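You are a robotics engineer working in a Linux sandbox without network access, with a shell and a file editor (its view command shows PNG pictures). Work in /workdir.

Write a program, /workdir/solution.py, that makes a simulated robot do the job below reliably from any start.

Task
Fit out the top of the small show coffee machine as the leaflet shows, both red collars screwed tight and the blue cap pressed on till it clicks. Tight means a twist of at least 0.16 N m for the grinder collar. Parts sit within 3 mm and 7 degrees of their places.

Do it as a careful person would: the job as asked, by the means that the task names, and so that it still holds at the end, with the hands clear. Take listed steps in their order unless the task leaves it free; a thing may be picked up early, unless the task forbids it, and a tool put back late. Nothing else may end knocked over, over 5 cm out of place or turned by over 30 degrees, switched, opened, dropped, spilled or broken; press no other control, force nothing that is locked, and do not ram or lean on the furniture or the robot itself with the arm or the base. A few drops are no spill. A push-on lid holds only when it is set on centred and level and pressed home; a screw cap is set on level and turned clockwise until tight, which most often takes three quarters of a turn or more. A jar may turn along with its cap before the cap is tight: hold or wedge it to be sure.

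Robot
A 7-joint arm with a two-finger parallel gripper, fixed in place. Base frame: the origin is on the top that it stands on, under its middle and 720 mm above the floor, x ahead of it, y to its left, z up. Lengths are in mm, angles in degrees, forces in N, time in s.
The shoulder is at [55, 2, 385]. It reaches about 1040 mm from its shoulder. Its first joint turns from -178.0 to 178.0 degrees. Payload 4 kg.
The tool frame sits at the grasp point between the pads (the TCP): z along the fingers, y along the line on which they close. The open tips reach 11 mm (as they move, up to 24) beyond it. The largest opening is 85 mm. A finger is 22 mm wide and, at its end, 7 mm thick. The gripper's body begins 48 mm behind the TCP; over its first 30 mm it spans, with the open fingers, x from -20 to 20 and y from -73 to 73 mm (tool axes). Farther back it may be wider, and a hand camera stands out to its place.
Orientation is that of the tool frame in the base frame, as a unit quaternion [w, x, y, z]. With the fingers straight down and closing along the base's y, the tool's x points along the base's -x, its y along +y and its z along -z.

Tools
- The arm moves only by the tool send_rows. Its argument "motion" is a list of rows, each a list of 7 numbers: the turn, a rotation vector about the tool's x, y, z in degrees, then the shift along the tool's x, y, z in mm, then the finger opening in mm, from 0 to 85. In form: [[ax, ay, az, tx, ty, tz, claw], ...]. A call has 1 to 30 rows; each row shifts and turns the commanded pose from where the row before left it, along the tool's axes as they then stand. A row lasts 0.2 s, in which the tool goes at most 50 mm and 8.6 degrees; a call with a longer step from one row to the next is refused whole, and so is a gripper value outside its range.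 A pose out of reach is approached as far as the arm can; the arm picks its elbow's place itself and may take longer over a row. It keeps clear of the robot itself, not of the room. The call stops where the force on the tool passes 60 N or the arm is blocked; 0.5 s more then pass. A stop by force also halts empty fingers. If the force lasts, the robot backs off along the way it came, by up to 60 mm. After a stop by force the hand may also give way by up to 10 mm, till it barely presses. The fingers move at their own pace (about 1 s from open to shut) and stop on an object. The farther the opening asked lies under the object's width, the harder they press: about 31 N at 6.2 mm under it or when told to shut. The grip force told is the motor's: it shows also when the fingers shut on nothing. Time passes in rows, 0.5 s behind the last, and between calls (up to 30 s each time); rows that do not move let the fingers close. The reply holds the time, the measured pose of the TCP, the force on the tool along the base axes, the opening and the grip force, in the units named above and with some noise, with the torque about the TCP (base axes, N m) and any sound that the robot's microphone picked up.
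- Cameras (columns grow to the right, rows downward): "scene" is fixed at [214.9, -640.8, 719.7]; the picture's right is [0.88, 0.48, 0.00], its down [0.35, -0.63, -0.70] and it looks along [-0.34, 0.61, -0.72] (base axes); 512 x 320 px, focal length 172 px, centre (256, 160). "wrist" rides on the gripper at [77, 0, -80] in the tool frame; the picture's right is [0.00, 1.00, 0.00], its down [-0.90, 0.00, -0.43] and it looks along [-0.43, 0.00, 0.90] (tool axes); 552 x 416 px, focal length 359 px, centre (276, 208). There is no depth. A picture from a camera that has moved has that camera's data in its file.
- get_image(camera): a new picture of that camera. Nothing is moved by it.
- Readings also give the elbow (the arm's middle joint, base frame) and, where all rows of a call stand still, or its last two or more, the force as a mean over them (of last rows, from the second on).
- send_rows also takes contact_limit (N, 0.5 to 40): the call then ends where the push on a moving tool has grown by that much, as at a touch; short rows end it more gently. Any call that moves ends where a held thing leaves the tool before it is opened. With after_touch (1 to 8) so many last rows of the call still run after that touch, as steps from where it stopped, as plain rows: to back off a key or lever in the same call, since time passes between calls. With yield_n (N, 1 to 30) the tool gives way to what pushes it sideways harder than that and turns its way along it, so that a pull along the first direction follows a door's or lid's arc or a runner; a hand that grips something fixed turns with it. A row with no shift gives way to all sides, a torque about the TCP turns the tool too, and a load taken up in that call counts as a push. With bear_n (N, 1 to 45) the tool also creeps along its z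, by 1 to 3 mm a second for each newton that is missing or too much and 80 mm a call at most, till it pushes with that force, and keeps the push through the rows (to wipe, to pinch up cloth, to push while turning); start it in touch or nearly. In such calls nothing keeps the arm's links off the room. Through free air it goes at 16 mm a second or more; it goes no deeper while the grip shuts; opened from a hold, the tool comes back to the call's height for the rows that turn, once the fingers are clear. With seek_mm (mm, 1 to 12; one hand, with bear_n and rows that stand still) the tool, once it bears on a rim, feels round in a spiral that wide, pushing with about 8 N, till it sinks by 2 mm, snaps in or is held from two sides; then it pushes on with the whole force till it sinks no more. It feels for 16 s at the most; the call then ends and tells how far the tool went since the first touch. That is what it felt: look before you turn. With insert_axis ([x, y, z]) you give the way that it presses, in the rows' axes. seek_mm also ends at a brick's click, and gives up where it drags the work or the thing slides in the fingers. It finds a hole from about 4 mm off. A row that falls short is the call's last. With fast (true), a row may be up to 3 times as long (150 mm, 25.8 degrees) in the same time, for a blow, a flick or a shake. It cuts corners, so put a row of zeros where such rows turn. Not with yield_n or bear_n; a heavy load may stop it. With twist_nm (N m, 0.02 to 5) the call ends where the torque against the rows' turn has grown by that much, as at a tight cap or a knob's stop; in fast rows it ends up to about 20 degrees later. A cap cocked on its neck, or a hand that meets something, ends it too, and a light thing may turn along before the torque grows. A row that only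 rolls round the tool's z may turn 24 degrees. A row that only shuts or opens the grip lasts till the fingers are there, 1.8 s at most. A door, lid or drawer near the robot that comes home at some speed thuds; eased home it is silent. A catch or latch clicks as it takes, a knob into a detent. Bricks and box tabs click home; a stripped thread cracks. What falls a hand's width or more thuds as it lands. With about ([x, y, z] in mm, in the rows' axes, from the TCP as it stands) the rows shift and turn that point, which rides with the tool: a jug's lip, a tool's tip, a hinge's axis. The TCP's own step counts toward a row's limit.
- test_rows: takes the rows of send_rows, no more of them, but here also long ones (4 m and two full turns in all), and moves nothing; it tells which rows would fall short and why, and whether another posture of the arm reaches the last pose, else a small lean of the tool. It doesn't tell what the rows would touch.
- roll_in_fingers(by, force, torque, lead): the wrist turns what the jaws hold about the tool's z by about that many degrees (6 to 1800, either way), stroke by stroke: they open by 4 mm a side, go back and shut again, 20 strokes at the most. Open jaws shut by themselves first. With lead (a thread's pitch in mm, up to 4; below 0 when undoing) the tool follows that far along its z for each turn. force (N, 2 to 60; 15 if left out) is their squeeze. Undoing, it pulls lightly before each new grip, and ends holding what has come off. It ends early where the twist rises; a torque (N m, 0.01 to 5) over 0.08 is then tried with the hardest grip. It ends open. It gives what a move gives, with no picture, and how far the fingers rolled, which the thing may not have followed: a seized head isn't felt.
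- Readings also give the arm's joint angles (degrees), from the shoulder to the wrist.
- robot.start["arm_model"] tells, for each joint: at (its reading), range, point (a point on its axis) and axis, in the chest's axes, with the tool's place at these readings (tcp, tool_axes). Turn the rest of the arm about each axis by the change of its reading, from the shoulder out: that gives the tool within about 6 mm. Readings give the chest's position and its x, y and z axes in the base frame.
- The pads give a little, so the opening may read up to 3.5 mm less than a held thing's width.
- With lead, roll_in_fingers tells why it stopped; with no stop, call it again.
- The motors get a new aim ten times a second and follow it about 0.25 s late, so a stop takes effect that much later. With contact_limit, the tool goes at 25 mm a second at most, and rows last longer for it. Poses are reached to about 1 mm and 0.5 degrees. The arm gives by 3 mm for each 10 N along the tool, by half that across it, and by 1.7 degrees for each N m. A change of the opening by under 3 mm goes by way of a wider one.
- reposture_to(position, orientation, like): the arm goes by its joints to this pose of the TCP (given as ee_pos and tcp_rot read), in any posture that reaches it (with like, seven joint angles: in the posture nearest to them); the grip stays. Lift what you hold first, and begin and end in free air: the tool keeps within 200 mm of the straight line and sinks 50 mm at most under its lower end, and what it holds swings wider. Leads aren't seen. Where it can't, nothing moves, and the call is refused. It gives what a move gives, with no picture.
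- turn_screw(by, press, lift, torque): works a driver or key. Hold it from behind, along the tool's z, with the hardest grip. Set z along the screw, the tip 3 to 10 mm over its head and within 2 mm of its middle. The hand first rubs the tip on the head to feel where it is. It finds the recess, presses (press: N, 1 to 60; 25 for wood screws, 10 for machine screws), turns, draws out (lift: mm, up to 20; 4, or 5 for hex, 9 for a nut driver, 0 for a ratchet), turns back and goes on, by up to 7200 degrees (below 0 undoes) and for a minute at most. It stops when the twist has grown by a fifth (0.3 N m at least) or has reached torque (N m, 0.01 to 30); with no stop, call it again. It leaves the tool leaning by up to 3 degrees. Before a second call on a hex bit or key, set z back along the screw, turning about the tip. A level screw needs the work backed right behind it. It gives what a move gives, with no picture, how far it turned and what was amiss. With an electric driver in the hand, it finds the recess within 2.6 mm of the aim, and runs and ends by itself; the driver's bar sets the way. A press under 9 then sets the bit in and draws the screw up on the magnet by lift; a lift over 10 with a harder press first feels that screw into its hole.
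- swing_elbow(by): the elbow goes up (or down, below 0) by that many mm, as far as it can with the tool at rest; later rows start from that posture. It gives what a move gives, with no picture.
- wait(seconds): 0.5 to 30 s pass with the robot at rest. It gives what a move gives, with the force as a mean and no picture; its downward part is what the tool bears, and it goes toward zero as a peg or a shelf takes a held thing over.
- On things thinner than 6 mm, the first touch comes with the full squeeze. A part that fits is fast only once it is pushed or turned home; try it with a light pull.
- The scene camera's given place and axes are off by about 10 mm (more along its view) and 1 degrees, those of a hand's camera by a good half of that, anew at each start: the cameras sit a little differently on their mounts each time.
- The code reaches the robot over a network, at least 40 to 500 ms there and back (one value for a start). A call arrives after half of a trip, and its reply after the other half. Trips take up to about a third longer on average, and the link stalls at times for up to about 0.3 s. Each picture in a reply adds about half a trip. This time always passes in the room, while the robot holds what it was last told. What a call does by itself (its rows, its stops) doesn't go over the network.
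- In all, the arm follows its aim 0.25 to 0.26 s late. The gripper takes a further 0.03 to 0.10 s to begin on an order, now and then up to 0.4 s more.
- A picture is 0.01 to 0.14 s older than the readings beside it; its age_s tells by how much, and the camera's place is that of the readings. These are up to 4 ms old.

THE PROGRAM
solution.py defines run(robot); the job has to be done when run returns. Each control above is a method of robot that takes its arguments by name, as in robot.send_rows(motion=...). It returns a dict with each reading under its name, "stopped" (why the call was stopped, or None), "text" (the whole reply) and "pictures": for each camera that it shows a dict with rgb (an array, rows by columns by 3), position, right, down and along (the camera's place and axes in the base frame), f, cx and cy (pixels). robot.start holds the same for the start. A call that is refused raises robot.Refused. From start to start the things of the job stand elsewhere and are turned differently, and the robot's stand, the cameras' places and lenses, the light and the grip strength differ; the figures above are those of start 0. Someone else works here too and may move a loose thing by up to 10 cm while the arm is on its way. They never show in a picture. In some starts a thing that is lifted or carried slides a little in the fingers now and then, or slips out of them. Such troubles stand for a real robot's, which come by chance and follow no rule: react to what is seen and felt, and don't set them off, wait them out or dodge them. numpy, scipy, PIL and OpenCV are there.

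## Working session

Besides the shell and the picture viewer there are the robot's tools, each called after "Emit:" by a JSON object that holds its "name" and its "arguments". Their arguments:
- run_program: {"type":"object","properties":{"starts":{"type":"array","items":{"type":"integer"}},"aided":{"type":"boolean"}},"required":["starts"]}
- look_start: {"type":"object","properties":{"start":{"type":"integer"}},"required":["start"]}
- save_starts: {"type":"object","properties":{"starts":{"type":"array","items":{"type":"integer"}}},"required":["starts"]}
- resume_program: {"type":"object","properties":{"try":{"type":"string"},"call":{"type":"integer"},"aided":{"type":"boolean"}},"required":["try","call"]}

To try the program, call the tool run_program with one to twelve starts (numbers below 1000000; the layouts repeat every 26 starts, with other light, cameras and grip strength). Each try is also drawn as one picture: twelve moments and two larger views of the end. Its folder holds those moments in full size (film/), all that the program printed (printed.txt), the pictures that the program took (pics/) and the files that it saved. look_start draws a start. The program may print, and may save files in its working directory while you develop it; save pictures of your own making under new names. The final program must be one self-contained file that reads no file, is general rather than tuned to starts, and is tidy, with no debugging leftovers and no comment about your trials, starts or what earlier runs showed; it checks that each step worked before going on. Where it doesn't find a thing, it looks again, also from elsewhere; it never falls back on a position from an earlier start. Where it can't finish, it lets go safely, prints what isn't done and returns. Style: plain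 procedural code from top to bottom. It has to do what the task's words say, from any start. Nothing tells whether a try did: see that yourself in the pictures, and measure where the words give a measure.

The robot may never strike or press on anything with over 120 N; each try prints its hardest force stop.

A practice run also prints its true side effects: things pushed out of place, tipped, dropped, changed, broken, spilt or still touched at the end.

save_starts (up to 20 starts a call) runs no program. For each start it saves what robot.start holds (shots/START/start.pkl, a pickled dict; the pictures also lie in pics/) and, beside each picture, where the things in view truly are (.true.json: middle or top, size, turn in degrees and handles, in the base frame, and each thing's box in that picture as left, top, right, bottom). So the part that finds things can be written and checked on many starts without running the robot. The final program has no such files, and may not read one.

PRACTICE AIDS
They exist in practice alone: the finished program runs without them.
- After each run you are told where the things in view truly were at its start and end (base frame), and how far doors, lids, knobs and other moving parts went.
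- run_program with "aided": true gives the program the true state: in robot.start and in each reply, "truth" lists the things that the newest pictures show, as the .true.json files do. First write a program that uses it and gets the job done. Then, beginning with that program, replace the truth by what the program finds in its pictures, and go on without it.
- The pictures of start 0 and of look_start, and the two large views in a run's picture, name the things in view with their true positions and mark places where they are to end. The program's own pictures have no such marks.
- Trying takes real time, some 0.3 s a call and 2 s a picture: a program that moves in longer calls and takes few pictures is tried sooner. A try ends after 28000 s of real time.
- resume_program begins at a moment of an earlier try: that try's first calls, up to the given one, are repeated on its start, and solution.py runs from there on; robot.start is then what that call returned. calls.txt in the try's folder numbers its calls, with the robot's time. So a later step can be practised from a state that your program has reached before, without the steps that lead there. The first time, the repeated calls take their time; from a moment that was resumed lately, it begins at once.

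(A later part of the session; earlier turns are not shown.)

```bash
cd /workdir && cat src/e_find.py
```

```text
# ---------------------------------------------------------------- finding the machine

def read_labels(view):
    """The middles of the words HOUSE and DECAF on the machine's top, or None."""
    eye = camera(view)
    middle = eye[:3, 3] + eye[:3, 2] * (LABELS[0, 2] - eye[2, 3]) / eye[2, 2]
    points = level_grid(middle, [0.75 * length(middle - eye[:3, 3])] * 2, 0.5)
    flat = from_above(view, view["rgb"], points)
    ink = cv2.morphologyEx(flat[..., 0], cv2.MORPH_TOPHAT, np.ones((25, 25)))
    bright = (ink > np.maximum(25, 0.3 * flat[..., 0])).astype(np.uint8)
    _, blobs, sizes, _ = cv2.connectedComponentsWithStats(cv2.dilate(bright, disc(11)))
    words = []
    for blob in np.flatnonzero((sizes[:, 4] > 2200) & (sizes[:, 4] < 5000)):
        inside = blobs == blob
        weights = np.clip(2 * ink[inside] / np.percentile(ink[inside], 95) - 0.5, 0, 1)
        narrow, long = np.sqrt(np.linalg.eigvalsh(np.cov(points[inside][:, :2].T, aweights=weights)))
        red, _, blue = np.average(flat[inside], 0, weights)
        if 2.3 < narrow < 4.3 and 12.5 < long < 15.5:
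            words.append((np.average(points[inside], 0, weights), blue / red))
    pairs = [(abs(length(white - orange) - length(LABELS[0] - LABELS[1])), white, orange)
             for white, white_tint in words for orange, orange_tint in words if orange_tint < 0.75 * white_tint]
    misfit, *pair = min(pairs, key=lambda entry: entry[0], default=[np.inf])
    return np.array(pair) if misfit < 12 else None


def machine_at(labels):
    across, drawn = labels[1] - labels[0], LABELS[1] - LABELS[0]
    yaw = np.degrees(np.arctan2(across[1], across[0]) - np.arctan2(drawn[1], drawn[0]))
    return shift(*labels.mean(0)) @ turn(z=yaw) @ shift(*-LABELS.mean(0))


def calibrate(views):
    """Finds the machine's pose together with how the camera sits on its mount."""
    readings = [(view, read_labels(view)) for view in views]
    marks = [(view, pixels(view, labels)) for view, labels in readings if labels is not None]
    if len(marks) < 4:
        return False
    mount, machine = state["mount_error"], state["machine"]

    def label_misfit(x):
        state["mount_error"] = mount @ shift(*x[:3]) @ turn(*x[3:6])
        state["machine"] = machine @ shift(*x[6:8]) @ turn(z=x[8])
        return np.ravel([pixels(view, carried(state["machine"], LABELS)) - seen for view, seen in marks])

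    change = least_squares(label_misfit, np.zeros(9), loss="soft_l1", f_scale=0.3).x
    label_misfit(change)
    traces = [trace_edges(view, FITTINGS, state["machine"], 1.2) for view in views]
    change = least_squares(lambda x: np.r_[np.tile(label_misfit(x), 50), edge_misfit(views, traces, state["machine"])],
                           change, loss="cauchy", f_scale=0.4).x
    return np.median(np.abs(label_misfit(change))) < 0.5


def find_machine():
    for x, y in ((300, 30), (300, 180), (300, -120), (420, 30), (300, 330), (360, -270)):
        labels = read_labels(take_view()) if reposture(viewpoint((x, y, TOP), 400, 0, 10)) else None
        if labels is not None:
            break
    else:
        raise RuntimeError("the coffee machine was not found")
    state["machine"] = machine_at(labels)
    views = [take_view()]
    for farther in (0, 40, 80):
        for back, far, heading, lean in ((0, 270, -110, 0), (0, 230, -70, 10), (50, 200, 0, -10),
                                         (0, 190, 0, 8), (0, 230, 70, 5), (0, 270, 110, 0)):
            path = route(viewpoint(labels.mean(0) - [back, 0, 0], far + farther, heading, lean))
            if path:
                travel(path)
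                views.append(take_view())
        calibrate(views)
        if calibrate(views):
            return
    raise RuntimeError("the machine's top could not be measured")


# ---------------------------------------------------------------- finding the parts

def middle_of(kind, pose):
    return carried(pose, [0, 0, HEIGHTS[kind] / 2])


def views_of(place, views):
    def shows(view):
        column, row = pixels(view, place)
        return -20 < column < view["rgb"].shape[1] + 20 and -20 < row < view["rgb"].shape[0] + 20
    return [view for view in views if shows(view)]


def edge_layer(views, cells):
    """The edges on which the views agree at the height of a level grid."""
    total, count = 0, 0.3
    for view in views:
        seen = from_above(view, open_pixels(view, cells[0, 0, 2]), cells)
        zoom = view["lens"][0, 0] / abs(camera(view)[2, 3] - cells[0, 0, 2])
        flat = from_above(view, cv2.GaussianBlur(view["rgb"], (0, 0), 0.7 * zoom), cells)
        seen = cv2.erode(seen, np.ones((3, 3))).astype(np.float32)
        total, count = total + seen * edge_field(flat), count + seen
    return total / count


def rail_proposals(views, cells):
    """The likeliest poses of the rail, standing or lying: its black feet show as two dark spots."""
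    total, count = 0, 0.1
    for view in views:
        seen = from_above(view, open_pixels(view, cells[0, 0, 2] + 8), cells + [0, 0, 8])
        shade = from_above(view, np.log(view["rgb"].max(2) + 10), cells + [0, 0, 8])
        total, count = total + seen * cv2.morphologyEx(shade, cv2.MORPH_BLACKHAT, disc(21)), count + seen
    dark = cv2.GaussianBlur(total / count, (0, 0), 4) - cv2.GaussianBlur(total / count, (0, 0), 9)
    spots = peaks_of(dark, cells, 15, 0.15)
    spots = spots[distance(solid_things(), spots + [0, 0, 8]) > 4]
    spots = spots[np.argsort(distance(state["clutter"], spots + [0, 0, 8]) < 4, kind="stable")]
    frames = [shift(*(a + b) / 2) @ turn(z=np.degrees(np.arctan2(*(a - b)[1::-1])))
              for index, a in enumerate(spots) for b in spots[:index] if abs(length(a - b) - 2 * RAIL_END) < 10]
    return [frame @ shift(z=height) @ turn(x=tilt) @ shift(z=-8)
            for frame in frames[:3] for tilt, height in ((0, 8), (101, 13.7), (-101, 13.7))]


def peaks_of(score, cells, apart, least):
    peaks = (score == cv2.dilate(score, disc(apart))) & (score > least)
    return cells[peaks][np.argsort(-score[peaks])]


def proposals(kind, tilt, views, cells, layers):
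    """The likeliest poses of a part that rests at a tilt anywhere on a grid; layers keeps the edge maps."""
    if kind == "rail":
        return rail_proposals(views, cells)
    (rows, columns), rests = cells.shape[:2], rest_poses(kind, [tilt])
    best, choice = np.zeros((rows, columns), np.float32), np.zeros((rows, columns), int)
    for index, rest in enumerate(rests):
        points, directions = outline(SHAPES[kind], carried(inverse(rest), [0, 0, 500]), max(4, RADII[kind] / 7))
        directions = (directions @ rest[:3, :3].T)[:, :2]
        sums, totals = np.zeros((2, rows, columns), np.float32), np.full((2, 1, 1), 0.01, np.float32)
        for (x, y, z), (dx, dy), group in zip(carried(rest, points), directions, crosswise(kind, directions)):
            level, row, column = 4 * round(z / 4), 70 + round(x / 2), 70 + round(y / 2)
            if level not in layers:
                layer = np.pad(edge_layer(views, cells + [0, 0, level]), 70)
                layers[level] = np.stack([layer.real, layer.imag])
            window = layers[level][:, row:row + rows, column:column + columns]
            sums[group] += cv2.addWeighted(window[0], dx * dx - dy * dy, window[1], -2 * dx * dy, 0)
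            totals[group] += dx * dx + dy * dy
        score = (sums / totals).min(0)
        choice[score > best] = index
        best = np.maximum(best, score)
    peaks = (best == cv2.dilate(best, np.ones((15, 15)))) & (best > 0.08)
    order = np.argsort(-best[peaks] * np.where(distance(state["clutter"], cells[peaks] + [0, 0, 20]) < 0, 0.4, 1))
    poses = [shift(*cell) @ rests[index] for cell, index in zip(cells[peaks][order[:60]], choice[peaks][order])]
    return [pose for pose in poses if has_room(kind, pose)][:8]


def rims(kind):
    return RIMS.get(kind, [(RADII[kind], 0), (RADII[kind], HEIGHTS[kind])])


def resting(kind, pose):
    """A turned part, shifted so that it touches a level surface with its middle over the origin."""
    half, upright = HEIGHTS[kind] / 2, pose[2, 2]
    height = max((half - z) * upright + radius * length(pose[2, :2]) for radius, z in rims(kind))
    return shift(z=height) @ pose @ shift(z=-half)


def rest_poses(kind, tilts):
    poses = []
    for tilt in tilts:
        step = 3 if kind in LONG_PARTS else 9 if tilt % 180 else 180
        poses += [resting(kind, turn(z=yaw) @ turn(x=tilt)) for yaw in range(0, 360 if tilt % 180 else 180, step)]
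    return poses


def body_points(kind, pose, step=12):
    return carried(pose, np.vstack([skin(solid, step) for solid in BODIES[kind]]))


def bodies(parts):
    return [solid for part in parts for solid in placed(BODIES[part["kind"]], part["pose"])]


def measured(kind, pose, views):
    """The part near pose as the views show it; its mark is over 1 where they bear it out."""
    views = views_of(middle_of(kind, pose), views)
    if not views:
        return {"kind": kind, "pose": pose, "mark": 0, "looks": 0}
    tilted = abs(pose[2, 2]) < 0.999 and kind != "rail"
    freedom = (5, 5, 2, 3, 3, 4) if tilted else (5, 5, 0, 0, 0, 4 * (kind in LONG_PARTS))
    level = np.c_[pose[:3, 0], np.cross([0, 0, 1], pose[:3, 0])]
    others = [shift(*side * level @ guess) @ pose for guess in SECOND_GUESSES.get(kind, []) for side in (-1, 1)]
    pose = best_fit(kind, [pose] + others, views, freedom, shift(*middle_of(kind, pose)))
    mark, looks, coloured = judge(kind, pose, views)
    return {"kind": kind, "pose": pose, "mark": coloured * mark / PASS_MARKS[kind], "looks": looks}


def wrong_way_up(part, views):
    """Whether shading belies the pose of a collar or cap on end: only its open end is dark within the rim."""
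    kind, upright = part["kind"], part["pose"][2, 2]
    if kind not in PROUD or abs(upright) < 0.98:
        return False
    top = middle_of(kind, part["pose"]) + [0, 0, HEIGHTS[kind] / 2 - 0.5]
    circles = [(shades(view, top, RADII[kind] - 7), shades(view, top, RADII[kind] - 2.5)) for view in views]
    ratios = [np.percentile(inner, 25) / np.median(rim) for inner, rim in circles if min(len(inner), len(rim)) > 30]
    return bool(ratios) and (np.median(ratios) < 0.77) == (upright > 0)


def in_pan(part):
    pans = bodies(other for other in state["loose"] + state["fitted"] if other["kind"] == "pan")
    return distance([dict(solid, high=40) for solid in pans], middle_of(part["kind"], part["pose"])) < 0


def missing(kind):
    known = state["loose"] + state["fitted"] + [state["held"]] * bool(state["held"])
    return sum(step[0] == kind for step in STEPS) - sum(part["kind"] == kind for part in known)


def search(views, cells, trusted):
    """Looks over a grid for missing parts that stand upright or are large; a trusted mark needs no closer look."""
    layers = {}
    for kind in PASS_MARKS:
        for tilt in AT_REST[kind] if RADII[kind] > 50 else [0]:
            poses = proposals(kind, tilt, views, cells, layers) if missing(kind) else []
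            for part in sorted((measured(kind, pose, views) for pose in poses), key=lambda part: -part["mark"]):
                if missing(kind) and part["mark"] > 1 and part["looks"] > 0.15 and has_room(kind, part["pose"]):
                    plain = part["looks"] > 1.5 and part["mark"] > trusted
                    state["loose"].append(dict(part, doubtful=not plain or in_pan(part) or wrong_way_up(part, views)))


def solid_things():
    necks = [dict(neck, inner=-np.inf) for neck in FITTINGS[:3]]
    return placed(MACHINE[:3] + necks, state["machine"]) + STAND + bodies(state["loose"] + state["fitted"])


def has_room(kind, pose):
    """Whether a part could be at pose without being inside something known."""
    apart = all(length(middle_of(kind, pose) - middle_of(other["kind"], other["pose"])) > 33
                for other in state["loose"] + state["fitted"] if other["kind"] not in LONG_PARTS)
    return apart and distance(solid_things(), body_points(kind, pose)).min() > -6


def disc(width):
    return cv2.getStructuringElement(cv2.MORPH_ELLIPSE, (width, width))


def map_table(views):
    """Notes where the table is bare, and takes each large patterned thing on it for a tall obstacle."""
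    cells = level_grid(*TABLE, 2.0)
    bare, busy, calm = np.zeros((3, *cells.shape[:2]), np.uint8)
    for view in views:
        seen = open_pixels(view, 0).copy()
        for part in state["loose"]:
            paint_hull(seen, view, body_points(part["kind"], part["pose"]), 0)
        seen = cv2.erode(seen, disc(9))
        light = (view["rgb"] > 0.6 * state["white"]).all(2)
        seen, light, sharp = (from_above(view, seen * mask, cells) for mask in (True, light, abs(view["edges"]) > 0.45))
        busy |= cv2.blur(100 * sharp, (25, 25)) > 30
        plain = 1 - cv2.morphologyEx(sharp | (1 - seen), cv2.MORPH_CLOSE, disc(25))
        calm |= plain
        bare |= plain & light
    bare[distance(bodies(state["loose"]), cells + [0, 0, 20]) < 40] = 1
    calm[distance(placed(MACHINE, state["machine"]) + STAND, cells + [0, 0, 80]) < 40] = 1
    _, areas, sizes, _ = cv2.connectedComponentsWithStats(bare)
    bare &= sizes[areas, 4] > 20000
    corners = cells[bare > 0] if bare.any() else cells.reshape(-1, 3)
    state["table"] = box(*np.c_[corners.min(0), corners.max(0)][:2], (-1000, 1000))
    state["bare"] = cells[::10, ::10], 2 * cv2.distanceTransform(bare, cv2.DIST_L2, 5)[::10, ::10]
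    clutter = cv2.morphologyEx(busy & (1 - calm) & (1 - bare), cv2.MORPH_OPEN, disc(33))
    _, patches, sizes, _ = cv2.connectedComponentsWithStats(cv2.morphologyEx(clutter, cv2.MORPH_CLOSE, disc(41)))
    state["clutter"] = []
    for patch in np.flatnonzero(sizes[:, 4] > 2200)[1:]:
        # The one very large thing is the leaflet's board, which leans toward the wall.
        lean = 30 * (sizes[patch, 4] > 14000)
        depth = 2 * cv2.distanceTransform(np.uint8(patches == patch), cv2.DIST_L2, 5)
        spots, radii = cells[depth > 16], depth[depth > 16]
        while len(spots):
            spot, radius = spots[radii.argmax()], radii.max()
            state["clutter"].append(tube(0, 240 + 3 * lean, radius + 4,
                                         frame=shift(*spot) @ shift(radius) @ turn(y=-lean) @ shift(-radius)))
            uncovered = length(spots - spot) + radii > radius + 14
            spots, radii = spots[uncovered], radii[uncovered]


def odd_places(views, cells):
    """The spots of a level grid that stand out most from their surroundings where nothing known accounts for it."""
    height = cells[0, 0, 2]
    known = bodies(part for part in state["loose"] + state["fitted"] * bool(height) if part["kind"] != "pan")
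    known += placed(FITTINGS[:3], state["machine"]) if height else state["clutter"]
    total, count = 0, 0.5
    for view in views:
        seen = cv2.erode(open_pixels(view, height), disc(5))
        for solid in known:
            paint_hull(seen, view, skin(dict(solid, outer=solid["outer"] + 10), 25), 0)
        seen = (from_above(view, np.float32(seen), cells) * (distance([state["table"]], cells) < -4))[..., None]
        tints = from_above(view, np.log(view["rgb"] + 10) @ np.float32([[0, -4, 4], [1, 0, -4], [0, 4, 0]]), cells)
        near, far = (cv2.GaussianBlur(np.dstack([tints * seen, seen + 1e-6]), (0, 0), width) for width in (3, 16))
        total, count = total + seen * (near / near[..., 3:] - far / far[..., 3:]), count + seen
    contrast = cv2.GaussianBlur(total / count, (0, 0), 6)
    xx, yy, xy = (cv2.Sobel(contrast, -1, *orders, scale=50) for orders in ((2, 0), (0, 2), (1, 1)))
    oddness = np.sqrt(np.maximum(xx * yy - xy * xy - 0.1 * (xx - yy) ** 2, 0).sum(2))
    return peaks_of(oddness, cells, 45, 0.25)


def likely_poses(kind, tilts, place, views):
    """The poses of a part near a place on a level surface whose outlines fall best on the edges in some views."""
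    if kind == "rail":
        return rail_proposals(views, level_grid(place, (260, 260), 2.0))
    offsets = level_grid(place, (42, 42), 2.5).reshape(-1, 1, 3)
    taken = distance(solid_things(), offsets[:, 0] + [0, 0, 13]) < 10
    fields = [np.dstack([view["edges"].real, view["edges"].imag]) * open_pixels(view, place[2] + 20)[..., None]
              for view in views]
    finds = []
    for rest in rest_poses(kind, tilts):
        score = -9.0 * taken
        for view, field in zip(views, fields):
            eye = carried(inverse(shift(*place) @ rest), camera(view)[:3, 3])
            points, directions = outline(SHAPES[kind], eye, max(5, RADII[kind] / 6))
            here, ahead = (pixels(view, place + carried(rest, points + step * directions)) for step in (0, 1))
            along = (ahead - here) / (length(ahead - here)[:, None] + 1e-9)
            edges = sample(field, pixels(view, offsets + carried(rest, points))) @ [1, 1j]
            agreement, groups = -(edges * (along @ [1, -1j]) ** 2).real, np.eye(2)[crosswise(kind, along)]
            score = score + (agreement @ groups / (groups.sum(0) + 1)).min(1)
        finds.append((score.max(), shift(*offsets[score.argmax(), 0]) @ rest))
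    return [pose for _, pose in sorted(finds, key=lambda find: -find[0])[:12]]


def forget(part):
    state["loose"] = [other for other in state["loose"] if other is not part]


def still_there(part, views):
    """Whether the last of some views shows a part; if so it is measured anew in all of them."""
    seen = measured(part["kind"], part["pose"], views)
    there = seen["mark"] > 0.75 and judge(part["kind"], seen["pose"], views[-1:])[0] > 0.7 * PASS_MARKS[part["kind"]]
    if there:
        part.update(seen)
    return there


def identify(place, views):
    """The missing part that some views show best near a place, in whatever way it may lie there; or None."""
    best, least = None, 0.9
    for tilts, doubt in ((AT_REST, 0), (ANY_TILT, 0.3)):
        for kind in filter(missing, PASS_MARKS) if views and least < 1.45 else ():
            for pose in likely_poses(kind, tilts[kind], place, views):
                part = measured(kind, pose, views)
                merit = part["mark"] - doubt - 0.4 * wrong_way_up(part, views)
                if merit > least and part["looks"] > 0.7 and has_room(kind, part["pose"]):
                    best, least = part, merit
            # A small part's outline may also fit a detail of a large one.
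            if least > 1.15 and RADII[best["kind"]] > 50:
                return best
    return best


def examine(place, expected=None):
    """Takes a close look at a place; tells whether a missing part is there."""
    views = look_twice(place + [0, 0, 20], 300)
    part = identify(place, views)
    if expected and not part and still_there(expected, views):
        part = dict(expected, doubtful=False)
    if part and in_pan(part):
        part = measured(part["kind"], shift(z=PAN_FLOOR) @ part["pose"], views)
    state["loose"] += [part] * bool(part)
    return bool(part)


def explore(views, cells, trusted=np.inf):
    """Searches a grid, and examines doubtful finds and odd spots."""
    for _ in range(2):
        search(views, cells, trusted)
        checks = []
        for part in [part for part in state["loose"] if part.get("doubtful")]:
            forget(part)
            checks.append(examine(np.r_[middle_of(part["kind"], part["pose"])[:2], cells[0, 0, 2]], part))
        if all(checks):
            break
    for place in odd_places(views, cells)[:6]:
        if any(map(missing, PASS_MARKS)):
            examine(place)


def forget_absent(views):
    for part in state["loose"]:
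        seen = measured(part["kind"], part["pose"], views)
        if seen["looks"] > 0.8 and seen["mark"] < 0.55:
            forget(part)


def look_over(middle, half):
    """Looks afresh at the loose parts on a level patch."""
    views = look_twice(middle, 220 + half)
    if views:
        forget_absent(views)
        explore(views, level_grid(middle, (half, half), 2.0))


def survey():
    """Finds the loose parts: beside and in front of the machine, and if need be close by it and on its top."""
    y = state["machine"][1, 3]
    spots = [(130, y + 270), (170, 620), (400, 600), (380, y + 270), (560, y + 110), (560, y - 110),
             (380, y - 270), (440, -500), (220, -500), (190, min(-230, y - 250))]
    views = [view for spot in spots for view in look_at((*spot, 0), 520)]
    if not views:
        raise RuntimeError("the table could not be looked at")
    coarse, cells = level_grid((330, 50, 0), (170, 600), 8.0), level_grid(*TABLE, 2.0)
    state["white"] = np.median(np.vstack([from_above(view, view["rgb"], coarse)[
        from_above(view, open_pixels(view, 0), coarse) > 0] for view in views]), 0)
    forget_absent(views)
    map_table(views)
    search(views, cells, 1.15)
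    map_table(views)
    explore(views, cells, 1.15)
    if any(map(missing, PASS_MARKS)):
        views += [view for nook in carried(state["machine"], NOOKS) for view in look_at(nook, 470)]
        explore(views, cells, 1.15)
    if any(map(missing, PASS_MARKS)):
        look_over(carried(state["machine"], [0, 0, TOP]), 150)
    map_table(views)


def find(kind):
    """The loose parts of a kind; looks where a part was lost, then all over, if one is missing."""
    place, top = state.pop("lost_at", None), carried(state["machine"], [0, 0, TOP])
    if place is not None and place[2] > TOP and length(place - top) < 280:
        look_over(top, 150)
    if place is not None and any(map(missing, PASS_MARKS)):
        look_over(place * [1, 1, 0], 260)
    if missing(kind):
        survey()
    parts = [part for part in state["loose"] if part["kind"] == kind]
    if not parts:
        state["loose"] = []
        raise RuntimeError(f"no loose {kind} was found")
    return parts
```

```bash
cd /workdir && cat src/a_base.py src/b_shapes.py src/c_see.py
```

```text
"""Fits out the top of the show coffee machine in the order of its leaflet.

The hand camera finds the machine by the two words on its top, and the parts by their outlines.
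Each part is picked up, measured in the fingers, felt into its seat and looked at there.
A part that has been moved or has slipped is looked for, and stood up again if it has fallen over.

Lengths are in mm and angles in degrees. A pose is a 4 x 4 matrix in the base frame.
A part's own frame has its origin in the middle of its foot and z along its axis.
"""
from contextlib import suppress
from itertools import islice

import cv2
import numpy as np
from scipy.optimize import least_squares
from scipy.spatial.transform import Rotation

# The arm and the hand.
SHOULDER = np.array([60.0, 0.0, 385.0])
UPPER_ARM, FOREARM, HAND, WRIST_OFFSET = 420.8, 314.3, 309.5, 24.6
JOINT_LIMITS = np.array([150.0, 120.0, 170.0, 141.0, 165.0, 113.0, 165.0])
CAMERA_PLACE = np.array([77.0, 0.0, -80.0])
CAMERA_AXIS = np.array([-0.4305, 0.0, 0.9026])

# The machine, in a frame on the table under the middle of its top, x toward its front.
TOP = 290.0
LABELS = np.array([[-39.9, -71.45, TOP + 0.4], [-40.05, 70.7, TOP + 0.4]])
HOUSE, DECAF = (-90.0, -72.0), (-90.0, 72.0)

# The leaflet's steps: the part, what it is called, and where the middle of its foot belongs.
STEPS = [("burr", "house burr", (*HOUSE, 290.0)), ("burr", "decaf burr", (*DECAF, 290.0)),
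         ("collar", "house collar", (*HOUSE, 296.0)), ("collar", "decaf collar", (*DECAF, 296.0)),
         ("cap", "blue cap", (-10.0, 0.0, 290.5)),
         ("pan", "warming pan", (83.0, 0.0, 290.0)), ("rail", "cup rail", (34.0, 0.0, 290.0)),
         ("hopper", "house hopper", (*HOUSE, 314.0)), ("hopper", "decaf hopper", (*DECAF, 314.0)),
         ("guard", "house guard", (*HOUSE, 332.0)), ("guard", "decaf guard", (*DECAF, 332.0)),
         ("black lid", "house lid", (*HOUSE, 393.0)), ("orange lid", "decaf lid", (*DECAF, 393.0))]

# The robot, its latest readings and all that is known of the scene.
state = {}


# ---------------------------------------------------------------- geometry

def shift(x=0.0, y=0.0, z=0.0):
    pose = np.eye(4)
    pose[:3, 3] = x, y, z
    return pose


def turn(x=0.0, y=0.0, z=0.0):
    pose = np.eye(4)
    pose[:3, :3] = cv2.Rodrigues(np.radians([x, y, z], dtype=float))[0]
    return pose


def inverse(pose):
    return np.linalg.inv(pose)


def carried(pose, points):
    return np.asarray(points) @ pose[:3, :3].T + pose[:3, 3]


def length(vectors):
    return np.sqrt(np.square(vectors).sum(-1))


def rotation_between(start, end):
    return Rotation.from_matrix(start[:3, :3].T @ end[:3, :3]).as_rotvec(degrees=True)


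def line(start, end, step, angle):
    """Evenly spaced poses on the straight way from start (left out) to end."""
    spin, way = rotation_between(start, end), end[:3, 3] - start[:3, 3]
    count = int(max(length(way) / step, length(spin) / angle)) + 1
    return [shift(*way * k / count) @ start @ turn(*spin * k / count) for k in range(1, count + 1)]


def hand_pose(place, heading, lean=0.0):
    """Fingers down at place, the camera toward heading, the wrist leaning away from it."""
    return shift(*place) @ turn(z=heading) @ turn(x=180) @ turn(y=lean)


def viewpoint(target, far, heading, lean):
    return hand_pose(target, heading, lean) @ shift(*-(CAMERA_PLACE + far * CAMERA_AXIS))


def bearing(place):
    return np.degrees(np.arctan2(place[1] - SHOULDER[1], place[0] - SHOULDER[0]))


# ---------------------------------------------------------------- shapes

def tube(low, high, outer, inner=-np.inf, frame=np.eye(4), half=(0.0, 0.0), weight=1):
    """An upright solid between two heights and two distances from a rectangle, which is mostly a point.

    Its weight tells how much its edges count in a picture.
    """
    return dict(low=low, high=high, outer=outer, inner=inner, frame=frame, half=np.array(half), weight=weight)


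def box(x, y, z):
    return tube(*z, 0.0, frame=shift(np.mean(x), np.mean(y)), half=(np.ptp(x) / 2, np.ptp(y) / 2))


def placed(solids, pose):
    return [dict(solid, frame=pose @ solid["frame"]) for solid in solids]


def distance(solids, points):
    """How far each point is from the nearest solid; below zero inside it."""
    nearest = np.full(points.shape[:-1], np.inf)
    for solid in solids:
        x, y, z = np.moveaxis(carried(inverse(solid["frame"]), points), -1, 0)
        radius = corner_distance(np.abs(x) - solid["half"][0], np.abs(y) - solid["half"][1])
        nearest = np.minimum(nearest, corner_distance(np.maximum(radius - solid["outer"], solid["inner"] - radius),
                                                      np.maximum(solid["low"] - z, z - solid["high"])))
    return nearest


def corner_distance(a, b):
    return np.where(np.minimum(a, b) > 0, np.sqrt(a * a + b * b), np.maximum(a, b))


def ring(solid, radius, height, step):
    """Evenly spaced points round a solid, and the direction of the ring at each."""
    angles = np.radians(np.arange(0.5, 361))
    spokes = np.c_[np.cos(angles), np.sin(angles)]
    corners = np.sign(spokes) * solid["half"] + radius * spokes
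    way = np.r_[0, np.cumsum(length(np.diff(corners, axis=0)))]
    stops = np.linspace(0, way[-1], max(8, int(way[-1] / step)), endpoint=False)
    here, ahead = (carried(solid["frame"], np.c_[np.interp(at, way, corners[:, 0]), np.interp(at, way, corners[:, 1]),
                                                 0 * at + height]) for at in (stops, stops + 0.01))
    return here, (ahead - here) / 0.01


def skin(solid, step):
    """Points all over the sides of a solid."""
    heights = np.linspace(solid["low"], solid["high"], int((solid["high"] - solid["low"]) / step) + 2)
    corners = carried(solid["frame"], [[x, y, 0] for x in (-1, 1) for y in (-1, 1)] * np.r_[solid["half"], 0])
    round_it = np.vstack([ring(solid, solid["outer"], 0, step)[0], corners])
    return (round_it + heights[:, None, None] * solid["frame"][:3, 2]).reshape(-1, 3)


def flanks(solid, eye, step):
    """Points on the two lines where a round solid's side turns away from the eye, and their direction."""
    x, y, _ = carried(inverse(solid["frame"]), eye)
    heights = np.arange(solid["low"] + step / 2, solid["high"] - step / 2, step)
    if solid["half"].any() or np.hypot(x, y) < 2 * solid["outer"]:
        heights = []
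    spread = np.arccos(solid["outer"] / max(np.hypot(x, y), solid["outer"], 1))
    points = [(solid["outer"] * np.cos(angle), solid["outer"] * np.sin(angle), height)
              for angle in np.arctan2(y, x) + np.array([-spread, spread]) for height in heights]
    return carried(solid["frame"], np.reshape(points, (-1, 3))), np.tile(solid["frame"][:3, 2], (len(points), 1))


def outline(solids, eye, step):
    """The edges that an eye sees of some solids, as points and directions; walls without thickness are clear."""
    sharp = [(solid, step / solid["weight"]) for solid in solids if solid["weight"]]
    pieces = [ring(solid, radius, height, fine) for solid, fine in sharp for radius in {solid["outer"], solid["inner"]}
              for height in {solid["low"], solid["high"]} if radius >= 0]
    points, directions = map(np.vstack, zip(*pieces, *(flanks(solid, eye, fine) for solid, fine in sharp)))
    rays = (eye - points) / length(eye - points)[:, None]
    seen = distance(solids, points + np.arange(0.0, 60.0, 1.2)[:, None, None] * rays).min(0) > -0.15
    return points[seen], directions[seen]


def tip_reach(width):
    """How far the fingertips reach beyond the TCP at an opening."""
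    return np.sqrt(57.15 ** 2 - (width / 2 - 5.4) ** 2) - 32.85


def finger_solids(width):
    gap, tip = width / 2, tip_reach(width)
    links = [(11, gap, gap + 8, tip - 12, tip), (11, gap, gap + 13, tip - 38, tip - 12),
             (15, gap, gap + 25, tip - 52, tip - 38), (20, 0, 64 + width * 9 / 85, -95, tip - 52)]
    return [box((-half, half), (side * near, side * far), (back, front))
            for half, near, far, back, front in links for side in (-1, 1)]


def finger_sweep(width, opening):
    """Closely spaced points on the way that the fingertips take as they shut."""
    return np.array([(x, side * y, tip_reach(width)) for x in np.arange(-11, 12, 2) for side in (-1, 1)
                     for y in np.arange(width / 2, opening / 2 + 8, 1.5)])


# ---------------------------------------------------------------- the parts and their surroundings

# The edges that each part shows in a picture.
RAIL_END, PAN_FLOOR = 118, 4.5
LID = [tube(7, 10, 58.2), tube(12, 29.5, 11)]
SHAPES = {
    "burr": [tube(0, 24, 19.6, 14.8)],
    "collar": [tube(0, 31.7, 28.9, 25), tube(26, 32, 28.6, 17)],
    "cap": [tube(0, 17.5, 18.8, 15.5), tube(15, 17.8, 17, weight=0)],
    "pan": [tube(20, 20, 3, 1.6, half=(97, 37))]
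    + [tube(3, 3, 1.5, frame=shift(y=rib), half=(88.5, 0)) for rib in range(-28, 29, 14)],
    "rail": [tube(-110, 110, 5.65, frame=shift(z=52) @ turn(y=90))]
    + [tube(0, 13, 13, frame=shift(x=end), weight=3) for end in (-RAIL_END, RAIL_END)]
    + [tube(18, 44, 6, frame=shift(x=end)) for end in (-RAIL_END, RAIL_END)],
    "hopper": [tube(0, 18, 16, 13.7), tube(18, 26, 20, 13.7), tube(26, 26, 24), tube(54, 85.5, 58, 58)],
    "guard": [tube(22, 24, 22.9), tube(27.5, 55.5, 7), tube(0, 28, 12.5, weight=0)],
    "black lid": LID,
    "orange lid": LID,
}
# The room that each part takes up.
BODIES = dict(SHAPES, pan=[tube(0, 2, 5, half=(95, 35)), tube(0, 20, 5, 2, half=(95, 35))],
              hopper=[tube(0, 25, 20), tube(25, 39, 38, 22), tube(39, 53, 56, 40), tube(53, 86, 58, 55)])
HEIGHTS = {"burr": 24, "collar": 32, "cap": 19, "pan": 20, "rail": 58, "hopper": 86, "guard": 56,
           "black lid": 30, "orange lid": 30}
RADII = {"burr": 20, "collar": 29, "cap": 19, "pan": 105, "rail": 131, "hopper": 58, "guard": 23,
         "black lid": 58, "orange lid": 58}
LONG_PARTS = ("pan", "rail")
UNCOVERED = ("pan", "rail", "black lid", "orange lid")

# The machine's body, and on it the two necks, the chute and the edge of its top.
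MACHINE = [box((-160, 57), (-148, 148), (0, TOP)), box((57, 150), (-148, 148), (186, TOP)),
           box((57, 158), (-148, 148), (0, 41)), box((57, 125), (-135, 135), (41, 186)),
           box((-63, -21), (-170, 170), (0, 8)), box((-63, -21), (-151, 151), (0, 26))]
FITTINGS = [tube(TOP, 304, 24.4, 20.6, shift(-90, y)) for y in (-72, 72)] + [
    tube(TOP, 298, 14.3, 11.2, shift(-10)), tube(TOP - 1.5, TOP - 1.5, 2, frame=shift(-6), half=(152, 146))]
# The robot's own stand, the room, and the hand behind its fingers (in the tool frame).
STAND = [box((-90, 120), (-128, 214), (69, 100)), tube(0, 69, 105), tube(100, 300, 48, frame=shift(x=60)),
         tube(100, 900, 30, frame=shift(-56, 170)), box((-75, 30), (118, 222), (795, 900))]
TABLE_TOP = [tube(-99, 0, 2000)]
WALL = [box((-900, -195), (-2000, 2000), (0, 2000))]
HAND_SOLIDS = [box((-38, 38), (-43, 43), (-142, -78)), box((38, 95), (-19, 19), (-116, -76)),
               box((-54, -38), (-22, 22), (-124, -82)), box((-40, 77), (-47, 47), (-172, -138)),
               tube(-260, -172, 46), tube(-340, -260, 58)]

# Bounds on red over green, blue over green and brightness, all relative to the table.
COLOURS = {"orange lid": ((1.35, 0.0, 0.2), (9.0, 0.72, 2.0)), "collar": ((1.5, 0.75, 0.08), (9.0, 1.3, 0.8)),
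           "cap": ((0.0, 1.3, 0.1), (0.8, 9.0, 1.2)), "black lid": ((0.8, 0.8, 0.0), (1.2, 1.25, 0.7))}
GREY = ((0.8, 0.8, 0.1), (1.25, 1.25, 2.0))
# For parts whose empty seats have like edges: radius and height of a circle on them, and bounds on its brightness.
FACES = {"burr": (17.2, 24, 0.42, 9.0), "black lid": (42, 11, 0.0, 0.36)}
# How well the edges in a picture must agree with a part's outline.
PASS_MARKS = {"orange lid": 0.65, "collar": 0.6, "cap": 0.6, "black lid": 0.7, "hopper": 0.5, "pan": 0.55,
              "rail": 0.36, "burr": 0.55, "guard": 0.48}
# Shifts from which the fit of a part with many parallel edges is begun again.
SECOND_GUESSES = {"pan": [(0, 3), (0, 13)], "rail": [(5, 0), (2, 5), (-2, 5)]}
# The rims, as radius and height, on which a tilted part can touch the table, and the tilts at which to look for it.
RIMS = {"pan": [(40, 0), (40, 20)], "rail": [(13, 0), (13, 14), (6, 54)], "hopper": [(16, 0), (56.5, 54), (58, 86)],
        "guard": [(9, 0), (23, 23), (7, 56)], "black lid": [(54, 0), (58, 8), (11, 30)],
        "orange lid": [(54, 0), (58, 8), (11, 30)]}
AT_REST = dict({kind: [0] for kind in SHAPES}, burr=[0, 90], collar=[0, 90, 180], cap=[0, 90, 180],
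               rail=[0, 101], hopper=[0, 53, 180], guard=[0, 57, 72, 116])
ANY_TILT = dict({kind: range(15, 180, 15) for kind in SHAPES}, burr=range(15, 90, 15), pan=[12])
# Spots round the machine's foot, and the middle and half size of the area that is searched.
NOOKS = [(-185, -130, 0), (-60, -170, 0), (100, -165, 0), (185, 0, 0), (100, 165, 0), (-60, 170, 0), (-185, 130, 0)]
TABLE = (250, 60, 0), (350, 790)

# Width in the fingers and, in the part's frame, the lowest height for the fingertips
# and the height at which the pads' middle line crosses the part.
GRIPS = {"burr": (39.6, 9, 19), "collar": (57.7, 9, 21), "cap": (37.8, 3, 12), "pan": (80, 3, 14), "rail": (12, 0, 52),
         "hopper": (4, 66, 82), "guard": (14, 37, 48), "black lid": (22, 15, 25), "orange lid": (22, 15, 25)}
# Further holds, for standing a fallen part up again: the height at which the pads cross it, and the hand's lean.
RIGHTING = {"burr": [(16, 50), (15, 62), (14, 74), (13, 86), (11, 100)],
            "collar": [(20, 50), (18, 62), (17, 74), (17, 86), (14, 100), (10, 135), (10, 150), (10, 168)],
            "cap": [(13, 50), (13, 62), (12, 74), (11, 86), (8, 100), (5, 135), (5, 150), (5, 165)],
            "guard": [(41, 58), (41, 66), (41, 74), (44, 84), (46, 94), (48, 105), (50, 116), (52, 124)],
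            "hopper": [(5, 98), (7, 110), (8, 130), (8, 142), (8, 155), (8, 168)],
            "rail": [(13, 52), (13, 62), (13, 72), (12, 80), (8, 90), (7, 100), (7, 115)]}
RIGHTING_WIDTHS = {"hopper": 33, "rail": 26}
# How high above its place a part first meets its seat, and how near to it it has to come in the fingers.
SEATING = {"burr": (14, 8), "collar": (9, 7.5), "cap": (8, 3), "pan": (6, 8), "rail": (11, 2), "hopper": (14, 3),
           "guard": (10, 2.5), "black lid": (7, 2), "orange lid": (7, 2)}
# How far a part stands proud of its place until it is screwed or pressed down.
PROUD = {"collar": 6.5, "cap": 2.0}
# How far a held part may have shifted along and turned about the tool's axes.
PLAY = {"pan": (0, 0.5, 5, 0, 2, 2), "rail": (0, 0.3, 0, 0, 0, 2), "hopper": (3, 1, 5, 1, 1, 2)}
USUAL_PLAY = (3, 0.2, 5, 0, 0.7, 0)

STANDOFF = 90  # from where the fingers go straight in to grip
HOVER = 60  # from where a held part goes straight down
CROSSING = 535  # the height at which the tool clears the fitted machine
FLATTEST = 66  # how far the hand can lean close to the table
LYING = 50  # a part that is let go at a greater tilt ends on its side
TIGHT = 0.3  # N m
STILL = [0] * 6


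# ---------------------------------------------------------------- pictures

def make_view(picture, tool, width):
    mount = shift(*picture["position"])
    mount[:3, :3] = np.c_[picture["right"], picture["down"], picture["along"]]
    lens = np.array([[picture["f"], 0, picture["cx"] - 0.5], [0, picture["f"], picture["cy"] - 0.5], [0, 0, 1]])
    rgb = np.asarray(picture["rgb"], np.float32)
    return {"rgb": rgb, "edges": edge_field(rgb), "mount": mount, "lens": lens, "tool": tool, "width": width,
            "masks": {}}


def camera(view):
    return view["mount"] @ state["mount_error"]


def pixels(view, points):
    rays = carried(inverse(camera(view)), points) @ view["lens"].T
    return rays[..., :2] / np.maximum(rays[..., 2:], 1.0)


def from_above(view, image, cells):
    """An image of the view as it falls on a level grid of points."""
    rows, columns = cells.shape[:2]
    grid = np.c_[cells[0, 1] - cells[0, 0], cells[1, 0] - cells[0, 0], cells[0, 0]]
    warp = view["lens"] @ inverse(camera(view))[:3] @ np.vstack([grid, [0, 0, 1]])
    return cv2.warpPerspective(image, warp, (columns, rows), flags=cv2.INTER_LINEAR | cv2.WARP_INVERSE_MAP)


def level_grid(middle, half, step):
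    x, y = np.meshgrid(np.arange(-half[0], half[0], step), np.arange(-half[1], half[1], step), indexing="ij")
    return np.dstack([x, y, 0 * x]) + middle


def paint_hull(mask, view, points, value):
    points = points[carried(inverse(camera(view)), points)[:, 2] > 5]
    if len(points) > 2:
        cv2.fillConvexPoly(mask, cv2.convexHull(pixels(view, points).round().astype(np.int32)), value)


def open_pixels(view, height):
    """Marks where neither the fingers nor the machine nor the robot's stand hide things at a height."""
    height = 8 * round(height / 8)
    if height not in view["masks"]:
        mask = np.zeros(view["rgb"].shape[:2], np.uint8)
        mask[1:-1, 1:-1] = 1
        fixed = [dict(solid, low=max(solid["low"], height))
                 for solid in placed(MACHINE, state["machine"]) + STAND if solid["high"] > height + 4]
        for solid in fixed + placed(finger_solids(view["width"]), view["tool"]):
            paint_hull(mask, view, skin(solid, 25), 0)
        view["masks"][height] = cv2.erode(mask, np.ones((5, 5)))
    return view["masks"][height]


def sample(image, places):
    return cv2.remap(image, np.float32(places).reshape(len(places), -1, 2), None, cv2.INTER_LINEAR)


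def edge_field(rgb):
    """For each pixel, twice the angle of the edge there as a complex number that is large at sharp edges."""
    smooth = cv2.GaussianBlur(np.sqrt(rgb), (0, 0), 0.7)
    x, y = cv2.Sobel(smooth, -1, 1, 0), cv2.Sobel(smooth, -1, 0, 1)
    xx, yy, xy = (cv2.GaussianBlur(cv2.transform(product, np.ones((1, 3))), (0, 0), 0.7)
                  for product in (x * x, y * y, x * y))
    scale = 0.7 * (xx + yy) + 0.3 * cv2.blur(xx + yy, (7, 7)) + 2.0
    return (xx - yy + 2j * xy) / scale


def trace_edges(view, solids, pose, reach):
    """Pairs points of a model's outline with the best edges of the picture within reach (mm) of them."""
    eye = carried(inverse(pose), camera(view)[:3, 3])
    zoom = view["lens"][0, 0] / length(eye)
    points, directions = outline(solids, eye, max(2.0, 3.0 / zoom))
    at = pixels(view, carried(pose, points))
    along = pixels(view, carried(pose, points + directions)) - at
    along /= length(along)[:, None] + 1e-9
    across = along[:, ::-1] * [1, -1]
    steps = int(4 * max(reach * zoom, 1.5))
    offsets = np.arange(-steps - 4, steps + 5) / 4
    places = at[:, None] + offsets[:, None] * across[:, None]
    profile = np.mean([sample(view["rgb"], places + slide * along[:, None]) for slide in (-1.5, 0, 1.5)], 0)
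    slope = length(profile[:, 6:] - profile[:, :-6])
    peaks = slope[:, 1:-1] * (slope[:, 1:-1] >= np.maximum(slope[:, 2:], slope[:, :-2]))
    merit = peaks / (peaks + 15) * np.exp(-0.7 * (4 * offsets[4:-4] / steps) ** 2)
    found = at + offsets[4:-4][merit.argmax(1), None] * across
    column, row = np.clip(found.round().astype(int), 0, np.array(view["rgb"].shape[1::-1]) - 1).T
    agreement = (view["edges"][row, column] * (across @ [1, -1j]) ** 2).real * (merit.max(1) > 0.1)
    seen = open_pixels(view, carried(pose, points)[:, 2].mean())[row, column] > 0
    return points[seen], found[seen], across[seen], agreement[seen], seen.mean()


def edge_misfit(views, traces, pose):
    return np.concatenate([((pixels(view, carried(pose, points)) - found) * across).sum(1) * np.clip(agreement, 0, 0.8)
                           for view, (points, found, across, agreement, _) in zip(views, traces)])


def nudged(pose, frame, change):
    """Pose after a shift and a turn that are given in the axes and about the origin of frame."""
    return frame @ shift(*change[:3]) @ turn(*change[3:]) @ inverse(frame) @ pose


def fit_pose(kind, pose, views, freedom, frame):
    """Lays a part's outline onto the edges in some views; freedom is its likely error in each of six ways."""
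    change = np.zeros(6)
    for reach in (3.5, 2.0, 1.2):
        moved = nudged(pose, frame, change * freedom)
        traces = [trace_edges(view, SHAPES[kind], moved, reach) for view in views]
        change = least_squares(lambda x: np.r_[edge_misfit(views, traces, nudged(pose, frame, x * freedom)),
                                               np.tile(x / 6, 36)], change, loss="cauchy", f_scale=0.7, max_nfev=8).x
    return nudged(pose, frame, change * freedom)


def best_fit(kind, poses, views, freedom, frame):
    """The best of the fits that begin at several poses."""
    fits = [fit_pose(kind, pose, views, np.array(freedom), frame) for pose in poses]
    return max(fits, key=lambda pose: judge(kind, pose, views)[0])


def crosswise(kind, directions):
    """Splits an outline into two groups; for a round part by direction, so that a mere line can't match both."""
    doubled = (directions @ [1, 1j]) ** 2
    return np.arange(len(doubled)) % 2 if kind in LONG_PARTS else ((doubled * doubled.sum().conjugate()).real < 0) * 1


def judge(kind, pose, views):
    """How well some views bear out a part at a pose, how many whole views they add up to, and if its colour fits."""
    marks, shares, colours = [], [], []
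    for view in views:
        points, _, across, agreement, share = trace_edges(view, SHAPES[kind], pose, 1.2)
        if share > 0.1:
            inside = np.zeros(view["rgb"].shape[:2], np.uint8)
            paint_hull(inside, view, carried(pose, points), 1)
            colours.append(np.median(view["rgb"][inside > 0], 0))
            groups = crosswise(kind, across)
            marks.append(min((np.bincount(groups, agreement) + agreement.mean()) / (np.bincount(groups) + 1)))
            shares.append(share ** 2)
    if not marks:
        return 0.0, 0.0, False
    red, green, blue = np.average(colours, 0, shares) / state["white"] + 1e-6
    colour, (low, high) = np.array([red / green, blue / green, green]), COLOURS.get(kind, GREY)
    return np.average(marks, 0, shares), sum(shares), (colour > low).all() and (colour < high).all()


def shades(view, middle, radius):
    """The brightness, relative to the table, at those of 36 points on a level circle that a view shows."""
    angles = np.radians(np.arange(0, 360, 10))
    places = pixels(view, middle + radius * np.c_[np.cos(angles), np.sin(angles), 0 * angles])
    return sample(view["rgb"], places)[sample(open_pixels(view, middle[2]), places) > 0].max(1) / state["white"].max()
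```

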